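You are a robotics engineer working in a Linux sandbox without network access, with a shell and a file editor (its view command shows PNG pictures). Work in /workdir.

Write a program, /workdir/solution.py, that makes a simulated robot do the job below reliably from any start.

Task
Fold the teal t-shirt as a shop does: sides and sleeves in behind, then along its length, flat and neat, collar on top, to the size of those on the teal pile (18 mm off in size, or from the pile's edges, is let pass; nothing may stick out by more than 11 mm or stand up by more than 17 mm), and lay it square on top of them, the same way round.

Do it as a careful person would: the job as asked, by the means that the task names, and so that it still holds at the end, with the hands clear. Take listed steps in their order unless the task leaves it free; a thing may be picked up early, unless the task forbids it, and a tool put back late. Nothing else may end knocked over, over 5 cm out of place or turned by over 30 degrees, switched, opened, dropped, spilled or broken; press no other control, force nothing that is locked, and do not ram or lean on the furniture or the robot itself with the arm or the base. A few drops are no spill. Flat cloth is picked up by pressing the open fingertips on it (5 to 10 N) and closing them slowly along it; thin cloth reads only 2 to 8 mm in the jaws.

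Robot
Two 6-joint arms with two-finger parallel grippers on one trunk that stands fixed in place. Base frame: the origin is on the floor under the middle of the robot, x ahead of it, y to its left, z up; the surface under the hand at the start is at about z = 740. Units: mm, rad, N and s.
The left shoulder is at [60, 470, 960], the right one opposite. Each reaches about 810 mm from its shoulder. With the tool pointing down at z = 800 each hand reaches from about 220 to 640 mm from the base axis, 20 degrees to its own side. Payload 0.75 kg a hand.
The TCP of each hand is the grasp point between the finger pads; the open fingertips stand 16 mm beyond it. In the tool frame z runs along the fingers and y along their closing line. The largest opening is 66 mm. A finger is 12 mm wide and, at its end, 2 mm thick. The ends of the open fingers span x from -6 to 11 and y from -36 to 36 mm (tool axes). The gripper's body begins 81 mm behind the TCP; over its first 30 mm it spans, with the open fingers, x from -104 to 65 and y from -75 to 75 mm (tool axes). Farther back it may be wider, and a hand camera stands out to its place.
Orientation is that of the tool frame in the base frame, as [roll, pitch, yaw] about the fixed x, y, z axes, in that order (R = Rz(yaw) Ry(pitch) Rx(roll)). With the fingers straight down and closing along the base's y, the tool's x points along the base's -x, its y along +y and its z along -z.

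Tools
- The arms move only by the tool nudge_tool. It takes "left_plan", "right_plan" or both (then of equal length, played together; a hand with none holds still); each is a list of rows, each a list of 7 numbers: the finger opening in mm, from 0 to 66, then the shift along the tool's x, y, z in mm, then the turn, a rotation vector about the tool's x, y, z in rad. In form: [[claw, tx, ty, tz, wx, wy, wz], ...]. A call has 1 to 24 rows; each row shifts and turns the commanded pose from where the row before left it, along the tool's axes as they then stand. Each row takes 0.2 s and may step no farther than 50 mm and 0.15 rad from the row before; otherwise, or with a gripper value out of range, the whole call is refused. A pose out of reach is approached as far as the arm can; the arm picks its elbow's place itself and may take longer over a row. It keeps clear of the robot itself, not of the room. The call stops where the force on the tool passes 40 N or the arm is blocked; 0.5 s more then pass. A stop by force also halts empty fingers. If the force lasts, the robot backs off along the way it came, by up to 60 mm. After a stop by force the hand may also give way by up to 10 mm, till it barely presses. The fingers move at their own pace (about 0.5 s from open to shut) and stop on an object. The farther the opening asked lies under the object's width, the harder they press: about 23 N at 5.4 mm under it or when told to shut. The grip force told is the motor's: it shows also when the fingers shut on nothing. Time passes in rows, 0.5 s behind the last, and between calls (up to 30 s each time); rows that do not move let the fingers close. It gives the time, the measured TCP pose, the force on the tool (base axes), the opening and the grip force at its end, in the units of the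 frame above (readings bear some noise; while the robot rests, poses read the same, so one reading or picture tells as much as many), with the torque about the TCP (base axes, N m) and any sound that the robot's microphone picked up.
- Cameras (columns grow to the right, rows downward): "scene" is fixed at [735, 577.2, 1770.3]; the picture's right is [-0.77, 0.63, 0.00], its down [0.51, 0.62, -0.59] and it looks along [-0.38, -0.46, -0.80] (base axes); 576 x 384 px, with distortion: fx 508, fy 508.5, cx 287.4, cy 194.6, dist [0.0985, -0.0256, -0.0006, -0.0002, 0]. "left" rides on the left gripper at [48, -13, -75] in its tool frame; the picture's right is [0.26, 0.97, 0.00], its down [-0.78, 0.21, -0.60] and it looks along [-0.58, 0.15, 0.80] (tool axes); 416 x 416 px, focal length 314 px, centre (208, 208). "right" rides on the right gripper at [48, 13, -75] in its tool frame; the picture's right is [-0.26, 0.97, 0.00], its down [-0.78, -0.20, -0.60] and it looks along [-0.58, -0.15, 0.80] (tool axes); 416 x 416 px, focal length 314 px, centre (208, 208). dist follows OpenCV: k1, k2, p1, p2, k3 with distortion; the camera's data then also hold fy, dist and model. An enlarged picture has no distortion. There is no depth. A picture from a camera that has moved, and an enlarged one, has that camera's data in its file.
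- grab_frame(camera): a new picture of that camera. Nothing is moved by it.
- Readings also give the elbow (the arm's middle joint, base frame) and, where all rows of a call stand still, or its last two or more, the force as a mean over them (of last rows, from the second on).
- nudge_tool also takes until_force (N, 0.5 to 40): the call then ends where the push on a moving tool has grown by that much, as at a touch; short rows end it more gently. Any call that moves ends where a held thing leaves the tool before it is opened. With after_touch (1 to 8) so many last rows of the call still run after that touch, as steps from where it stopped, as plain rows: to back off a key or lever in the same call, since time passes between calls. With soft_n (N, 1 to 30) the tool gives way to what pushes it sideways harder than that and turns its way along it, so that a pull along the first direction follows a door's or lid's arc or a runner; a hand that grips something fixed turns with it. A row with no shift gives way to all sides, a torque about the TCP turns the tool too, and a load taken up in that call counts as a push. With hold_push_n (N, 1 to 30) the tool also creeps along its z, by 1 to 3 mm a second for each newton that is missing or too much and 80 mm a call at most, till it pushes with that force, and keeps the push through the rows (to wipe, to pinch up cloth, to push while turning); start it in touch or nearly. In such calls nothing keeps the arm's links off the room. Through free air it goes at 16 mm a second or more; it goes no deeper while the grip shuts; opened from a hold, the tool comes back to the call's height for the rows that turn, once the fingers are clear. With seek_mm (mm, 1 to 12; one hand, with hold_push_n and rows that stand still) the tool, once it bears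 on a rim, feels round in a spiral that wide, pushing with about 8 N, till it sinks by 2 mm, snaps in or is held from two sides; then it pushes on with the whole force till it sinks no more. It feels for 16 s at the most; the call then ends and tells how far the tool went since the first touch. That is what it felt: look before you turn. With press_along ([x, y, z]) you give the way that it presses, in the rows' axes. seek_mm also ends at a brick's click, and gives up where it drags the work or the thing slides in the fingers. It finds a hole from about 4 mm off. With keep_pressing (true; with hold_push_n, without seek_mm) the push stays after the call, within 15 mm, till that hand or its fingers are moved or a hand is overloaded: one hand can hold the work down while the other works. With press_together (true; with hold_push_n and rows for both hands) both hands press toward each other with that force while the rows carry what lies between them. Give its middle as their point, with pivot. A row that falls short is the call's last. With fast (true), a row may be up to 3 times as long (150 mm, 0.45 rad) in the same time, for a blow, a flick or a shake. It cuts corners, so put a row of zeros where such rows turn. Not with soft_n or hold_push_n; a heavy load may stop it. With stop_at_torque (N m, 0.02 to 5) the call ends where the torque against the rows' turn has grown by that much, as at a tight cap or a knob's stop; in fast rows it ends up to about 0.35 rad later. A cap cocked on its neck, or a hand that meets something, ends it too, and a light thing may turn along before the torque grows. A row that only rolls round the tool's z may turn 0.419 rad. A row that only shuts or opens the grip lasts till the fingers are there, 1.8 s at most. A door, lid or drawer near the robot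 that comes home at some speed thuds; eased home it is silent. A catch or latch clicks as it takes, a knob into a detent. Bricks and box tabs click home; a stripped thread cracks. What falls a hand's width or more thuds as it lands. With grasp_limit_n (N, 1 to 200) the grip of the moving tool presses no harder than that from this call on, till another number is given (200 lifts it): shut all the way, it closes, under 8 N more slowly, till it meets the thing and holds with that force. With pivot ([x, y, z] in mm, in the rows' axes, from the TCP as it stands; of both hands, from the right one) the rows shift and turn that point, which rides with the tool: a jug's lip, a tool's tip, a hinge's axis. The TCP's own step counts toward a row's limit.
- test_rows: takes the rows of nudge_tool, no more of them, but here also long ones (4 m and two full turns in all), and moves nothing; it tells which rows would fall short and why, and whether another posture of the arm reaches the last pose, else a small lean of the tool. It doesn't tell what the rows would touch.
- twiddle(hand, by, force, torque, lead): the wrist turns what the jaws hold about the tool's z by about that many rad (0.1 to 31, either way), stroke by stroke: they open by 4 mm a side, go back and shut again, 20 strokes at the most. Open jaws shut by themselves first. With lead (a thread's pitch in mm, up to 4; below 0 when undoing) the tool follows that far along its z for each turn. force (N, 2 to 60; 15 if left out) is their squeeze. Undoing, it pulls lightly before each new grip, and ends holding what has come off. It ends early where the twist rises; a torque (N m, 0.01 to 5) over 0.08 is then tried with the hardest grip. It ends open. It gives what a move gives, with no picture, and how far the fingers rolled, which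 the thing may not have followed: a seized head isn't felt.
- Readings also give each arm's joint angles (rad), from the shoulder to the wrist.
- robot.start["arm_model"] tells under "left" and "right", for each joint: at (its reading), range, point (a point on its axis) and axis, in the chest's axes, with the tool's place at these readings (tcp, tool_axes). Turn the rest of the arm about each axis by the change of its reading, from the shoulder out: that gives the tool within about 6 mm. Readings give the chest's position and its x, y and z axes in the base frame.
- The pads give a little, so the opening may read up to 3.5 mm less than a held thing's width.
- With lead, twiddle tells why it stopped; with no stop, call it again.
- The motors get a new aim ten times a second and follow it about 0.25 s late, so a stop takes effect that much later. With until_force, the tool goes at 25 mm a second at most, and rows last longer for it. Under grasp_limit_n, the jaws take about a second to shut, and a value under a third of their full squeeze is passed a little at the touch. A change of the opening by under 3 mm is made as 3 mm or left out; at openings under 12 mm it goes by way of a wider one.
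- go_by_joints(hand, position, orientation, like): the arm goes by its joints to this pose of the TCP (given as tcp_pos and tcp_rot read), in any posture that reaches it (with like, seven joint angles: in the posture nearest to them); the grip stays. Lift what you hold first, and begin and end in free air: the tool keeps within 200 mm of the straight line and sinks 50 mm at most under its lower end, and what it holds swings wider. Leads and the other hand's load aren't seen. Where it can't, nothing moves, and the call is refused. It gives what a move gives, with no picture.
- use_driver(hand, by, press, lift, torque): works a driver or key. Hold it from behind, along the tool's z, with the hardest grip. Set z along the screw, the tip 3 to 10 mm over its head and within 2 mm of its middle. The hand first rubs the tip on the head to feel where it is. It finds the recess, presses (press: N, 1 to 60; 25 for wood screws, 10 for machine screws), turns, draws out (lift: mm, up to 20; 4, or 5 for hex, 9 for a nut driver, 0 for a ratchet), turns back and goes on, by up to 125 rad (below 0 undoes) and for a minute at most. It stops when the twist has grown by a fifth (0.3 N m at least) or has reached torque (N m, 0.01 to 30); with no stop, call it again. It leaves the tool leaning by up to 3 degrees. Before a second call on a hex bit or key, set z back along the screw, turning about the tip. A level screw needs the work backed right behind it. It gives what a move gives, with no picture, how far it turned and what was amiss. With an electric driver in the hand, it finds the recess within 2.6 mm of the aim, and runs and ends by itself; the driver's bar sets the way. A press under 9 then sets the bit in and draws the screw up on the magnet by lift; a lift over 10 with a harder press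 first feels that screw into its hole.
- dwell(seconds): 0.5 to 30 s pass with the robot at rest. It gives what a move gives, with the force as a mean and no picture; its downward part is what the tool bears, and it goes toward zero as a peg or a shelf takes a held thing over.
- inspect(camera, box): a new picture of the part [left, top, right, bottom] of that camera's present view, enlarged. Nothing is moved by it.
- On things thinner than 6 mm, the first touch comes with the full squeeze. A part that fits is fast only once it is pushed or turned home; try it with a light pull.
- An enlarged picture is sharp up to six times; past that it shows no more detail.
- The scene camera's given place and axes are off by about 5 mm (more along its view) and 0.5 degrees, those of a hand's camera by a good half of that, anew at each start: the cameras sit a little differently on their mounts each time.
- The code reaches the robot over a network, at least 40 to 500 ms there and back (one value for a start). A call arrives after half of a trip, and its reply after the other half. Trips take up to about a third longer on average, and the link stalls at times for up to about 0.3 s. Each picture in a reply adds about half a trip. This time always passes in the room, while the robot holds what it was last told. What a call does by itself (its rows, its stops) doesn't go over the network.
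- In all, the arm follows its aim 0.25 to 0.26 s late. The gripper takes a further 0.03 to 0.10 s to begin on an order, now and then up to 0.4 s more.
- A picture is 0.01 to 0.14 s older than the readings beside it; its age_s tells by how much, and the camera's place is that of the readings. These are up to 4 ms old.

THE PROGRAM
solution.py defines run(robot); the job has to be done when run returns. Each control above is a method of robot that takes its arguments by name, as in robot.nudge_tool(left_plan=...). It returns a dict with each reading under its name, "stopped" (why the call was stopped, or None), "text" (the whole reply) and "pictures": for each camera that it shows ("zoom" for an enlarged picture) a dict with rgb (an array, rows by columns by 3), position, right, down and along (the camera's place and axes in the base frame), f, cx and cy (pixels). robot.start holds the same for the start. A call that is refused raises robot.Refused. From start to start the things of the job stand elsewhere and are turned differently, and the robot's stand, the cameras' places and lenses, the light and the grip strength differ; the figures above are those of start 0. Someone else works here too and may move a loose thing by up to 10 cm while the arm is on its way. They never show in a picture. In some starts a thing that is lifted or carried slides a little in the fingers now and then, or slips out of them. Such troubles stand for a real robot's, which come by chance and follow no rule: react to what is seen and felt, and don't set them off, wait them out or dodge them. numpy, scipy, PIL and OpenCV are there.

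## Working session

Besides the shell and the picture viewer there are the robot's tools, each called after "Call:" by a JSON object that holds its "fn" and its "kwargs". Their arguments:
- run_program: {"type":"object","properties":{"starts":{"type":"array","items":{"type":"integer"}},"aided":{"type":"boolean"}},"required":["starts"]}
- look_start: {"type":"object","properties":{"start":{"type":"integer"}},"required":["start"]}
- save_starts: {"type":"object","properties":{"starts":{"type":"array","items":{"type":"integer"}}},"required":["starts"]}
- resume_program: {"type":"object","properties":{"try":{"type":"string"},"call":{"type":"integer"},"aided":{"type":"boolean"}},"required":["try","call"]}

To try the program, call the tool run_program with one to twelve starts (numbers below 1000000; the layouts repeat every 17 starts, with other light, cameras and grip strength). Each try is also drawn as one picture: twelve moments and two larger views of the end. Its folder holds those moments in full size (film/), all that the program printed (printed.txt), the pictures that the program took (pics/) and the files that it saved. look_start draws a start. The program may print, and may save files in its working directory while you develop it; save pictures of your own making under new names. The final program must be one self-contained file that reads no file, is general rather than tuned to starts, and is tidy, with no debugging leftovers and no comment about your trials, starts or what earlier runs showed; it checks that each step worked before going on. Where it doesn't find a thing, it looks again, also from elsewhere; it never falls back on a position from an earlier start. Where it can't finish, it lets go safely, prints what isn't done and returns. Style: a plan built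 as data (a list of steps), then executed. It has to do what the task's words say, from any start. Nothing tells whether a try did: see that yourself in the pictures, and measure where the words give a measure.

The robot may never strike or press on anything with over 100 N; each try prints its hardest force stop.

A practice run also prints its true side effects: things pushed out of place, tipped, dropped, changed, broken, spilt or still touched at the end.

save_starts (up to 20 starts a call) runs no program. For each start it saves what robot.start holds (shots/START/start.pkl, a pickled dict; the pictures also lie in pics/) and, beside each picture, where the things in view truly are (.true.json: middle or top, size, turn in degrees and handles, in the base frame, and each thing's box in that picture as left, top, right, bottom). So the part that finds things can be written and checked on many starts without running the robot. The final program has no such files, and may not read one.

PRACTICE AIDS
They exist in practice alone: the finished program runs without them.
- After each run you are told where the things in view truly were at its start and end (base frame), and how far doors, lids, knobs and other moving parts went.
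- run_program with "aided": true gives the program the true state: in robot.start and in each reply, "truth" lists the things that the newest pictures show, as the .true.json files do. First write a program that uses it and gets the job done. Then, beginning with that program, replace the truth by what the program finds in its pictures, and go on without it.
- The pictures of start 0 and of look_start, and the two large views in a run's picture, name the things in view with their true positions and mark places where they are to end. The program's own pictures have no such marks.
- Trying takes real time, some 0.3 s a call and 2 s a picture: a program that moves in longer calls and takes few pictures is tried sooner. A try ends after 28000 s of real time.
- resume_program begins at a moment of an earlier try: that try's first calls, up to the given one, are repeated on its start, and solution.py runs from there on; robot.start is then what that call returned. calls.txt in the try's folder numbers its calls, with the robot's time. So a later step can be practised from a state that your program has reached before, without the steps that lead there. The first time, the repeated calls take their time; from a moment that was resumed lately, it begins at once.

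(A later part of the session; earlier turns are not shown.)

View /tmp/a.png

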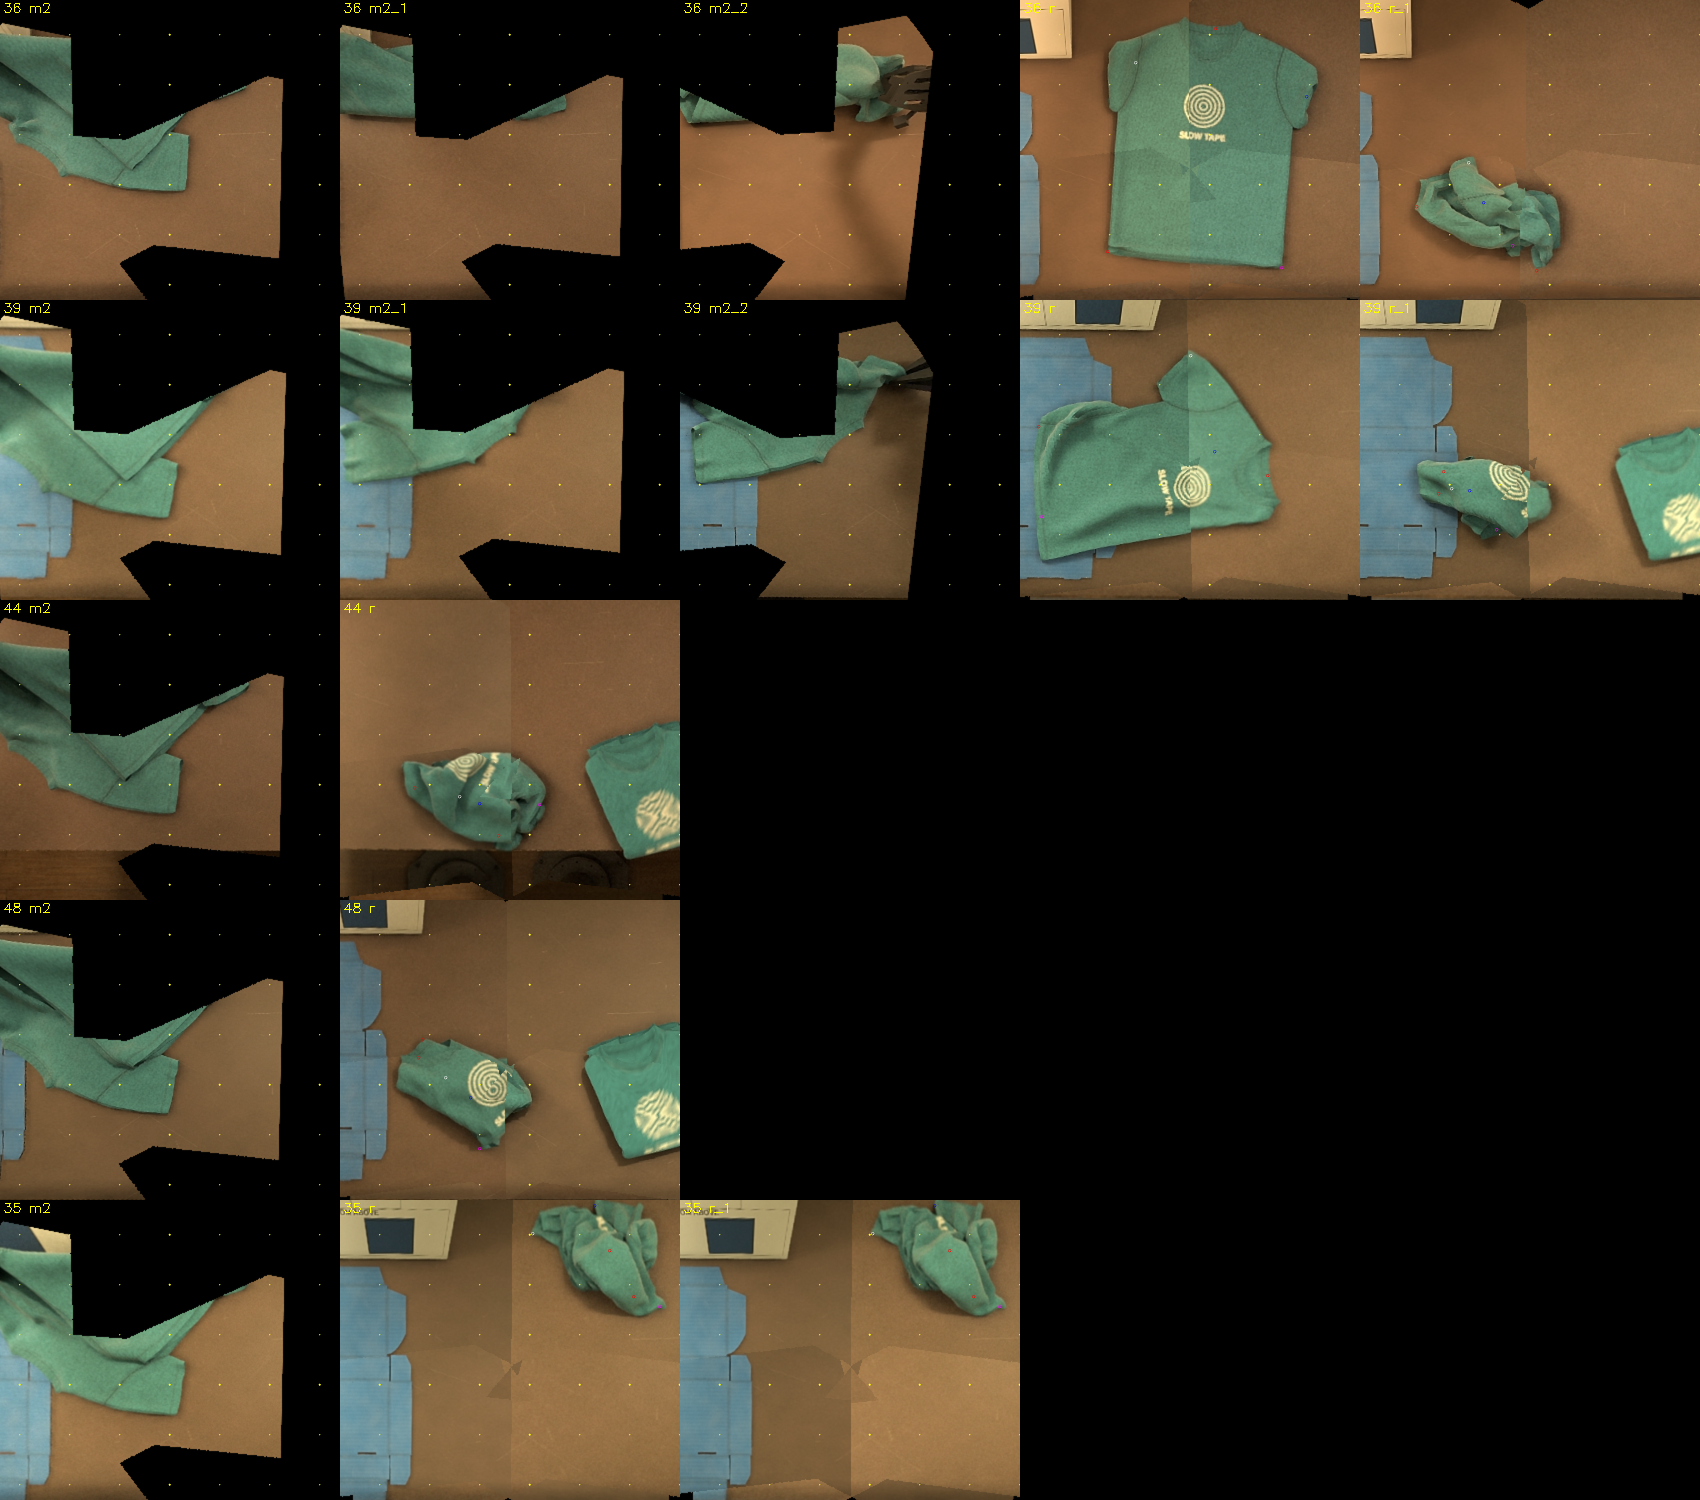

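```bash
cd /workdir/d3; wc -l *.py; cat a.py b.py
```

```text
   211 a.py
   240 b.py
   190 c.py
   112 d.py
    68 dev.py
   455 e.py
   413 e022.py
  1205 sol018.py
  1227 sol019.py
     3 v.py
    12 x.py
  4136 total
"""Folds the teal t-shirt as a shop does and lays it on the teal pile.

The hands spread the shirt face up, tuck each side in behind, and fold the strip along its length as they lay it
on the pile. The pile lies beyond the left hand's reach, so the right hand slides it near and back again.
"""
import re

import numpy as np
import cv2
from scipy import ndimage, optimize
from scipy.spatial.transform import Rotation


class Trouble(Exception):
    """A step did not have its effect."""


def expect(condition, otherwise):
    if not condition:
        raise Trouble(otherwise)


# ---------------------------------------------------------------- the arms' geometry

HANDS = ('left', 'right')
SIDE = {'left': 1, 'right': -1}
OTHER = {'left': 'right', 'right': 'left'}
UP = np.array([0., 0., 1.])
TABLE, TRUNK_FRONT, TRUNK_TOP = 740., 172., 830.
SHOULDER = {'left': np.array([60., 470., 960.]), 'right': np.array([60., -470., 960.])}
UPPER_ARM, FOREARM, WRIST, BEND = 305.85, 300., 199.7, 0.196
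LIMITS = np.array([[-2.95, 2.95], [-1.7, 1.19], [0.57, 3.], [-2.3, 2.3], [0.22, 2.1], [-2.9, 2.9]])
FINGERTIP, OPEN = 16., 66.
GRIPPER_BODY = np.array([[x, s * y, z] for x, y, z in ((-104, 35, -81), (70, 35, -70), (20, 70, -81), (-20, 70, -81))
                         for s in (1, -1)], float)
CAMERA = {'left': (np.array([48., -13., -75.]), np.array([[.26, .97, 0.], [-.78, .21, -.6], [-.58, .15, .8]]).T),
          'right': (np.array([48., 13., -75.]), np.array([[-.26, .97, 0.], [-.78, -.2, -.6], [-.58, -.15, .8]]).T)}


def unit(v):
    v = np.asarray(v, float)
    return v / max(np.linalg.norm(v), 1e-9)


def way(angle):
    return np.array([np.cos(angle), np.sin(angle)])


def angle_of(v):
    return float(np.arctan2(v[1], v[0]))


def across(v):
    return np.array([-v[1], v[0]])


def wrap(angle):
    return (angle + np.pi) % (2 * np.pi) - np.pi


def spin(v, angle):
    c, s = np.cos(angle), np.sin(angle)
    return np.stack([v[..., 0] * c - v[..., 1] * s, v[..., 0] * s + v[..., 1] * c], -1)


def turn(vector):
    return Rotation.from_rotvec(vector).as_matrix()


def at(xy, height):
    return np.array([xy[0], xy[1], TABLE + height])


def azimuth(hand, p):
    return angle_of(np.asarray(p[:2]) - SHOULDER[hand][:2])


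def pose(p, lean=(0., 0.), yaw=0.):
    """A tool pose as six numbers: its place, the way its fingers lean from straight down, and its yaw."""
    return np.array([*p, *lean, yaw], float)


def shift(xy=(0., 0.), rise=0.):
    return pose([*xy, rise])


def axes(q):
    return turn([q[4], -q[3], 0.]) @ turn([0., 0., q[5]]) @ np.diag([-1., 1., -1.])


def fingertips(q):
    return q[:3] + FINGERTIP * axes(q)[:, 2]


def pose_of(hand, p, rot):
    z = rot[:, 2]
    lean = unit(z[:2]) * np.arccos(np.clip(-z[2], -1, 1))
    y = turn([lean[1], -lean[0], 0.]).T @ rot[:, 1]
    ahead = azimuth(hand, p - WRIST * z)
    return pose(p, lean, ahead + wrap(angle_of(y) - np.pi / 2 - ahead))


def joints(hand, q):
    """The arm's joint angles at a pose, or None beyond its reach."""
    rot = axes(q)
    w = q[:3] - rot[:, 2] * WRIST - SHOULDER[hand]
    d = np.linalg.norm(w)
    if not 60 < d < UPPER_ARM + FOREARM - 0.5:
        return None
    rise = np.arctan2(w[2], np.hypot(w[0], w[1]))
    upper = rise + np.arccos((UPPER_ARM ** 2 + d * d - FOREARM ** 2) / (2 * UPPER_ARM * d))
    fore = rise - np.arccos((FOREARM ** 2 + d * d - UPPER_ARM ** 2) / (2 * FOREARM * d))
    m = (turn([0., 0., angle_of(w)]) @ turn([0., -fore, 0.])).T @ rot @ np.array([[0, 0, -1.], [0, 1, 0], [1, 0, 0]])
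    wrist = np.arctan2(m[1, 0], -m[2, 0]), np.arccos(np.clip(m[0, 0], -1, 1)), np.arctan2(m[0, 1], m[0, 2])
    return np.array([angle_of(w), np.pi / 2 - upper - BEND, upper + BEND - fore, *wrist])


def tool_at(shoulder, j):
    """The TCP's place and axes at these joint angles; takes one posture or many."""
    base, upper, fore = j[..., 0], j[..., 1] + BEND, j[..., 1] + j[..., 2] - np.pi / 2
    out = UPPER_ARM * np.sin(upper) + FOREARM * np.cos(fore)
    wrist = np.stack([out * np.cos(base), out * np.sin(base), UPPER_ARM * np.cos(upper) - FOREARM * np.sin(fore)], -1)
    rot = (Rotation.from_euler('ZY', np.stack([base, fore], -1)) * Rotation.from_euler('XYX', j[..., 3:])).as_matrix()
    rot = rot @ np.array([[0, 0, 1.], [0, 1, 0], [-1, 0, 0]])
    return shoulder + wrist + WRIST * rot[..., 2], rot


def with_offsets(hand, q, offsets):
    """The pose that the tool has if the joints stand off by these angles."""
    j = joints(hand, q)
    if j is None:
        return q
    moved = pose_of(hand, *tool_at(SHOULDER[hand], j + offsets))
    moved[5] = q[5] + wrap(moved[5] - q[5])
    return moved


def reaches(hand, q):
    """Whether the arm gets to a pose within its joints' ranges and with the gripper clear of the trunk."""
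    j, body = joints(hand, q), q[:3] + GRIPPER_BODY @ axes(q).T
    room = np.hypot(np.maximum(body[:, 0] - TRUNK_FRONT, 0), np.maximum(body[:, 2] - TRUNK_TOP, 0)).min()
    return j is not None and (LIMITS[:, 0] < j).all() and (j < LIMITS[:, 1]).all() and room > 12


def leaning_out(hand, xy, posed):
    """The first pose that the arm reaches as the lean that is added to it grows outward, or else the nearest."""
    outward, tried = way(azimuth(hand, xy)), []
    for extra in np.arange(0., 2.2, 0.02):
        q = posed(extra * outward)
        j = joints(hand, q)
        if j is not None and j[1] < LIMITS[1, 1] and j[2] > LIMITS[2, 0] and j[4] < LIMITS[4, 1]:
            return q
        tried.append(q)
    return min(tried, key=lambda q: np.linalg.norm(q[:3] - WRIST * axes(q)[:, 2] - SHOULDER[hand]))


def within_reach(hand, q):
    return leaning_out(hand, q, lambda extra: pose(q[:3], q[3:5] + extra, q[5]))


def tipped(xy, height, yaw, lean):
    """The pose with the fingertips at this place."""
    q = pose(at(xy, height), lean, yaw)
    return q - pose(FINGERTIP * axes(q)[:, 2])


def fingers_at(hand, xy, height, yaw, lean=(0., 0.)):
    """The pose with the fingertips at this place, leaning outward as far as the arm needs."""
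    return leaning_out(hand, xy, lambda extra: tipped(xy, height, yaw, lean + extra))


def aloft(hand, p, yaw=None):
    """An easy pose for the hand at a place in free air."""
    ahead = azimuth(hand, p)
    return pose(p, 0.4 * way(ahead), ahead if yaw is None else yaw)


def parked(hand):
    return aloft(hand, [360, SIDE[hand] * 330, 1060])


def looking(hand, eye, target, down=None):
    """The pose that puts a hand's camera at eye, looking at a place on the table, the picture's bottom toward down."""
    eye = np.asarray(eye, float)
    along = unit(at(target, 0) - eye)
    down = np.append(way(SIDE[hand] * np.pi / 2 if down is None else down), 0.)
    down = unit(down - along * (down @ along))
    u, _, v = np.linalg.svd(CAMERA[hand][1])
    rot = np.column_stack([np.cross(down, along), down, along]) @ (u @ v).T
    return pose_of(hand, eye - rot @ CAMERA[hand][0], rot)


def looking_down(hand, xy):
    """The pose with the camera straight over a place, which then shows between the fingers."""
    ahead = azimuth(hand, xy) - 0.25 * SIDE[hand]
    return looking(hand, [*xy, 1270.], xy + 135 * way(ahead), ahead + np.pi)


def pinch_pose(hand, xy, yaws, height=0., least_lean=0., most_turn=1.3):
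    """Level fingertips at xy, as near to one of the yaws and as upright as reach allows; None if there is no such pose."""
    ahead = azimuth(hand, xy)
    for off in (o for o in (0, .1, -.1, .2, -.2, .3, -.3, .45, -.45, .6, -.6, .9, -.9, 1.2, -1.2) if abs(o) <= most_turn):
        for tilt in np.arange(least_lean, 0.9, 0.05):
            for yaw in (ahead + wrap(y + off - ahead) for y in yaws):
                for lean in (tilt, -tilt) if tilt < 0.56 and not least_lean else (tilt,):
                    q = tipped(xy, height, yaw, lean * way(yaw))
                    if reaches(hand, q + shift(rise=40)) and reaches(hand, q + shift(rise=-12)):
                        return q
    return None


# ---------------------------------------------------------------- seeing

CELL = 2.
CORNER = np.array([100., -900.])
MAP_SHAPE = (420, 760)
FINGER_OUTLINES = ([(0, 95), (126, 92), (126, 156), (0, 382)], [(308, 141), (416, 204), (416, 416), (328, 416), (285, 190)])
TABLE_TINT = np.array([0.35, -0.4])
EMBLEM_RADIUS = 42.


def place_of(cells):
    return CORNER + CELL * np.asarray(cells, float)


MAP = place_of(np.moveaxis(np.indices(MAP_SHAPE), 0, -1)).astype(np.float32)


def disc(radius):
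    size = 2 * int(round(radius / CELL)) + 1
    return cv2.getStructuringElement(cv2.MORPH_ELLIPSE, (size, size))


def grown(mask, radius):
    return cv2.dilate(mask.astype(np.uint8), disc(radius)) > 0


def shrunk(mask, radius):
    return cv2.erode(mask.astype(np.uint8), disc(radius), borderValue=0) > 0


def blurred(image, sigma, mask=None):
    if mask is None:
        return cv2.GaussianBlur(image.astype(np.float32), (0, 0), sigma)
    return blurred(image * mask, sigma) / (blurred(mask, sigma) + 1e-4)


class View:
    """A picture of a hand's camera, with its colours as red and blue against green, and its light."""

    def __init__(self, hand, picture, q):
        self.hand, self.joints, self.read_tcp = hand, joints(hand, q), q[:3]
        self.eye = np.array(picture['position'], float)
        self.rot = np.column_stack([picture[k] for k in ('right', 'down', 'along')]).astype(float)
        self.mount = axes(q).T @ (self.eye - q[:3]), axes(q).T @ self.rot
        self.focal, self.centre = float(picture['f']), np.array([picture['cx'], picture['cy']], float) - 0.5
        self.rgb = np.asarray(picture['rgb'])  # DEV
        clear = np.ones(picture['rgb'].shape[:2], np.uint8)
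        for outline in FINGER_OUTLINES:
            cv2.fillPoly(clear, [np.array(outline, np.int32)], 0)
        self.clear = clear if hand == 'left' else clear[:, ::-1].copy()
        logs = np.log(blurred(np.asarray(picture['rgb']), 0.7) + 4)
        self.colours = np.dstack([logs[..., 0] - logs[..., 1], logs[..., 2] - logs[..., 1], logs[..., 1]])
        brown = (self.clear > 0) & (np.abs(self.colours[..., :2] - TABLE_TINT).max(2) < 0.17) & (logs[..., 1] > 3.9)
        if brown.mean() > 0.08:
            self.colours[..., :2] -= (np.median(self.colours[brown, :2], axis=0) - TABLE_TINT).astype(np.float32)

    def pixels(self, xy, height=0.):
        d = (xy - self.eye[:2]).astype(np.float32) @ self.rot[:2].astype(np.float32)
        d += ((TABLE + height - self.eye[2]) * self.rot[2]).astype(np.float32)
        return np.where(d[..., 2:] > 1, d[..., :2] / np.maximum(d[..., 2:], 1) * self.focal + self.centre, -9).astype(np.float32)

    def rays(self, xy):
        pixels = self.pixels(xy)
        return np.column_stack([(pixels - self.centre) / self.focal, np.ones(len(pixels))])

    def from_above(self, height=0.):
        """Red, blue and light as maps of the plane at that height, and where the maps are filled."""
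        pixels = self.pixels(MAP, height)
        colours = cv2.remap(self.colours, pixels, None, cv2.INTER_LINEAR, borderMode=cv2.BORDER_REPLICATE)
        steep = np.linalg.norm(MAP - self.eye[:2].astype(np.float32), axis=2) < 1.5 * (self.eye[2] - TABLE - height)
        return (*cv2.split(colours), (cv2.remap(self.clear, pixels, None, cv2.INTER_NEAREST) > 0) & steep)


def is_table(red, blue):
    return (np.abs(red - TABLE_TINT[0]) < 0.13) & (np.abs(blue - TABLE_TINT[1]) < 0.2)


def is_card(red, blue, light):
    return (red < -0.05) & (blue > -0.06) & (light > 4.2)


def is_teal(red, blue):
    return (red < 0.05) & (blue < -0.1 - 0.4 * np.maximum(red + 0.15, 0)) & (blue > -0.6)


def marks_of(view):
    """Scratches on the table and creases in flat card as a map, and the cells where they stand out."""
    red, blue, light, seen = view.from_above()
    fine = light - 3.2 - cv2.medianBlur(np.clip(light * 100 - 320, 0, 255).astype(np.uint8), 11).astype(np.float32) / 100
    marks = np.zeros(MAP_SHAPE, np.float32)
    for flat, sign in ((is_table(red, blue), 1), (is_card(red, blue, light), -1)):
        flat = shrunk(grown(flat & seen, 4), 12)
        if flat.sum() > 500:
            relief = (fine - blurred(fine, 5, flat)) * sign
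            marks += np.clip(relief / (1.48 * np.median(np.abs(relief[flat]))) - 1, 0, 7) * flat
    strength = cv2.cornerMinEigenVal(marks, 5)
    cells = np.argwhere((strength == cv2.dilate(strength, disc(14))) & (strength > 0.15))
    return marks, cells[np.argsort(-strength[tuple(cells.T)])[:50]], seen


def matches(a, b, reach, half=12):
    """Pairs of places on the maps of two views that show the same marks."""
    span, found = half + int(reach / CELL), []
    wide_a, wide_b = np.pad(a[0], span), np.pad(b[0], span)
    for i, j in a[1][b[2][tuple(a[1].T)]]:
        patch = wide_a[i + span - half:i + span + half + 1, j + span - half:j + span + half + 1]
        window = wide_b[i:i + 2 * span + 1, j:j + 2 * span + 1]
        energy = cv2.boxFilter(window ** 2, -1, patch.shape, normalize=False)[half:-half, half:-half]
        score = cv2.matchTemplate(window, patch, cv2.TM_CCORR) / np.sqrt((energy + 20) * ((patch ** 2).sum() + 20))
        u, v = np.unravel_index(score.argmax(), score.shape)
        if score[u, v] > 0.5 and 0 < min(u, v) and max(u, v) < len(score) - 1:
            peak = [(s[0] - s[2]) / (2 * (s[0] - 2 * s[1] + s[2]) - 1e-9) for s in (score[u - 1:u + 2, v], score[u, v - 1:v + 2])]
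            found.append([i, j, i + u + peak[0] + half - span, j + v + peak[1] + half - span])
    found = np.array(found, np.float32).reshape(-1, 2, 2)
    if len(found) >= 5:
        fit, good = cv2.estimateAffine2D(found[:, 0].copy(), found[:, 1].copy(), ransacReprojThreshold=2.2)
        if fit is not None and good.sum() >= 5 and np.abs(fit[:, :2] - np.eye(2)).max() < 0.25:
            return place_of(found[good[:, 0] > 0])
    return found[:0]


class Calibration:
    """Each arm's joint offsets and camera mount, found from marks that several views have in common."""
    SPREAD = np.array([*np.radians([1., .6, .6, 3., 2., 2., .3, .3, .3]), 2., 2., 2.])

    def __init__(self):
        self.values = np.zeros((2, 12))

    def offsets(self, hand):
        return (self.values[HANDS.index(hand)] * self.SPREAD)[:6]

    def cameras(self, views, values):
        own = values[[HANDS.index(v.hand) for v in views]] * self.SPREAD
        tcp, rot = tool_at(np.array([SHOULDER[v.hand] for v in views]), np.array([v.joints for v in views]) + own[:, :6])
        eye = tcp + np.einsum('nij,nj->ni', rot, np.array([v.mount[0] for v in views]) + own[:, 9:])
        return tcp, eye, rot @ turn(own[:, 6:9]) @ np.array([v.mount[1] for v in views])

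    def correct(self, views):
        for view, _, eye, rot in zip(views, *self.cameras(views, self.values)):
            view.eye, view.rot = eye, rot

    def fit(self, views, reach):
        """Refines the values and returns, for each hand, how many marks agree with them."""
        marks, owners, rays = [marks_of(v) for v in views], [], []
        for a in range(len(views)):
            for b in range(a):
                found = matches(marks[a], marks[b], reach)
                owners += [(a, b)] * len(found)
                rays += list(zip(views[a].rays(found[:, 0]), views[b].rays(found[:, 1])))
        if not owners:
            return dict.fromkeys(HANDS, 0)
        owners, rays, read = np.array(owners), np.array(rays), np.array([v.read_tcp for v in views])

        def misfit(values, loose):
            tcp, eye, rot = self.cameras(views, values.reshape(2, 12))
            ray, eye = np.einsum('nkij,nkj->nki', rot[owners], rays), eye[owners]
            hit = eye[..., :2] + ray[..., :2] * (TABLE + 0.5 - eye[..., 2:]) / ray[..., 2:]
            gap = hit[:, 0] - hit[:, 1]
            gap = gap / np.sqrt(1 + np.linalg.norm(gap, axis=1, keepdims=True) / loose) / loose ** 0.5
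            return np.concatenate([gap.ravel(), values, (tcp - read).ravel() / 15])

        for loose in (6., 1.):
            result = optimize.least_squares(misfit, self.values.ravel(), args=(loose,), loss='soft_l1', max_nfev=12)
            self.values = result.x.reshape(2, 12)
        self.correct(views)
        agree = np.linalg.norm(result.fun[:2 * len(owners)].reshape(-1, 2), axis=1) < 1.3
        log('  calib', len(owners), agree.sum(), np.degrees(self.offsets('left')).round(1), np.degrees(self.offsets('right')).round(1))  # DEV
        return {h: int(np.isin(owners[agree], [k for k, v in enumerate(views) if v.hand == h]).any(1).sum()) for h in HANDS}


class Map:
    """What several views show of the plane at one height, each place taken from the steepest view."""

    def __init__(self, views, height=0.):
        self.red, blue, light, weights = (np.zeros(MAP_SHAPE, np.float32) for _ in range(4))
        for view in views:
            *layers, seen = view.from_above(height)
            off = np.linalg.norm(MAP - view.eye[:2].astype(np.float32), axis=2)
            weight = seen / (off + 0.35 * (view.eye[2] - TABLE))
            better = weight > weights
            for ours, new in zip((self.red, blue, light, weights), (*layers, weight)):
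                ours[better] = new[better]
        self.teal = grown(shrunk((weights > 0) & is_teal(self.red, blue) & (light < 5.45), 4), 4)
        self.cloth = ndimage.binary_fill_holes(shrunk(grown(self.teal, 6), 6))

    def pieces(self, without=False, least=4000.):
        """The separate pieces of teal cloth, the largest first."""
        count, labels, stats, _ = cv2.connectedComponentsWithStats((self.cloth & ~np.asarray(without)).astype(np.uint8))
        order = sorted(range(1, count), key=lambda k: -stats[k, 4])
        masks = [labels == k for k in order if stats[k, 4] * CELL ** 2 > least]
        return [Shape(mask, mask & ~self.teal) for mask in masks if np.median(self.red[mask]) < -0.12]


class Shape:
    """A piece of cloth as the map shows it."""

    def __init__(self, mask, ink):
        self.mask, self.ink, self.points = mask, ink, MAP[mask].astype(float)
        self.middle, self.area = self.points.mean(0), mask.sum() * CELL ** 2
        contours = cv2.findContours(mask.astype(np.uint8), cv2.RETR_EXTERNAL, cv2.CHAIN_APPROX_NONE)[0]
        self.outline = place_of(max(contours, key=len)[:, 0, ::-1])

    def tip(self, toward):
        """Where the cloth reaches farthest that way, and the way that it points there."""
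        reach = self.outline @ unit(toward)
        tip = self.outline[reach > reach.max() - 3].mean(0)
        tip = self.outline[np.linalg.norm(self.outline - tip, axis=1).argmin()]
        return tip, unit(tip - self.points[np.linalg.norm(self.points - tip, axis=1) < 45].mean(0))

    def span(self, origin, along, breadth=1e4):
        """From where to where the cloth lies on a line, or in a band round it."""
        offsets = self.points - origin
        lengths = (offsets @ along)[np.abs(offsets @ across(along)) < breadth]
        expect(len(lengths) > 20, 'the cloth does not lie where it was laid')
        return np.percentile(lengths, [0.2, 99.8])

    def edges(self, origin, along, stations):
        """How far the right and the left edge lie to the left of a line, at these lengths along it."""
        return np.array([self.span(origin + along * length, across(along), 4) for length in stations]).T

    def axis(self, origin, along, stations, weights=(0.5, 0.5)):
        """The line that runs with the edges: half way between them, or with other weights nearer to one."""
        for _ in range(3):
            slope, offset = np.polyfit(stations, np.array(weights) @ self.edges(origin, along, stations), 1)
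            origin, along = origin + across(along) * offset, way(angle_of(along) + np.arctan(slope))
        return origin, along

    def box(self, near_angle):
        """The least box round the cloth: its place and turn, and its size."""
        middle, size, degrees = cv2.minAreaRect(self.outline.astype(np.float32))
        quarters = np.round((near_angle - np.radians(degrees)) / (np.pi / 2))
        return np.array([*middle, np.radians(degrees) + quarters * np.pi / 2]), np.array(size[::-1] if quarters % 2 else size)

    def emblem(self):
        """The middle of the round print on the chest, or None if it does not show."""
        stamp = disc(EMBLEM_RADIUS).astype(np.float32)
        share = cv2.filter2D(self.ink.astype(np.float32), -1, stamp / stamp.sum())
        return MAP[share > share.max() - 0.04].mean(0).astype(float) if share.max() > 0.4 else None
```

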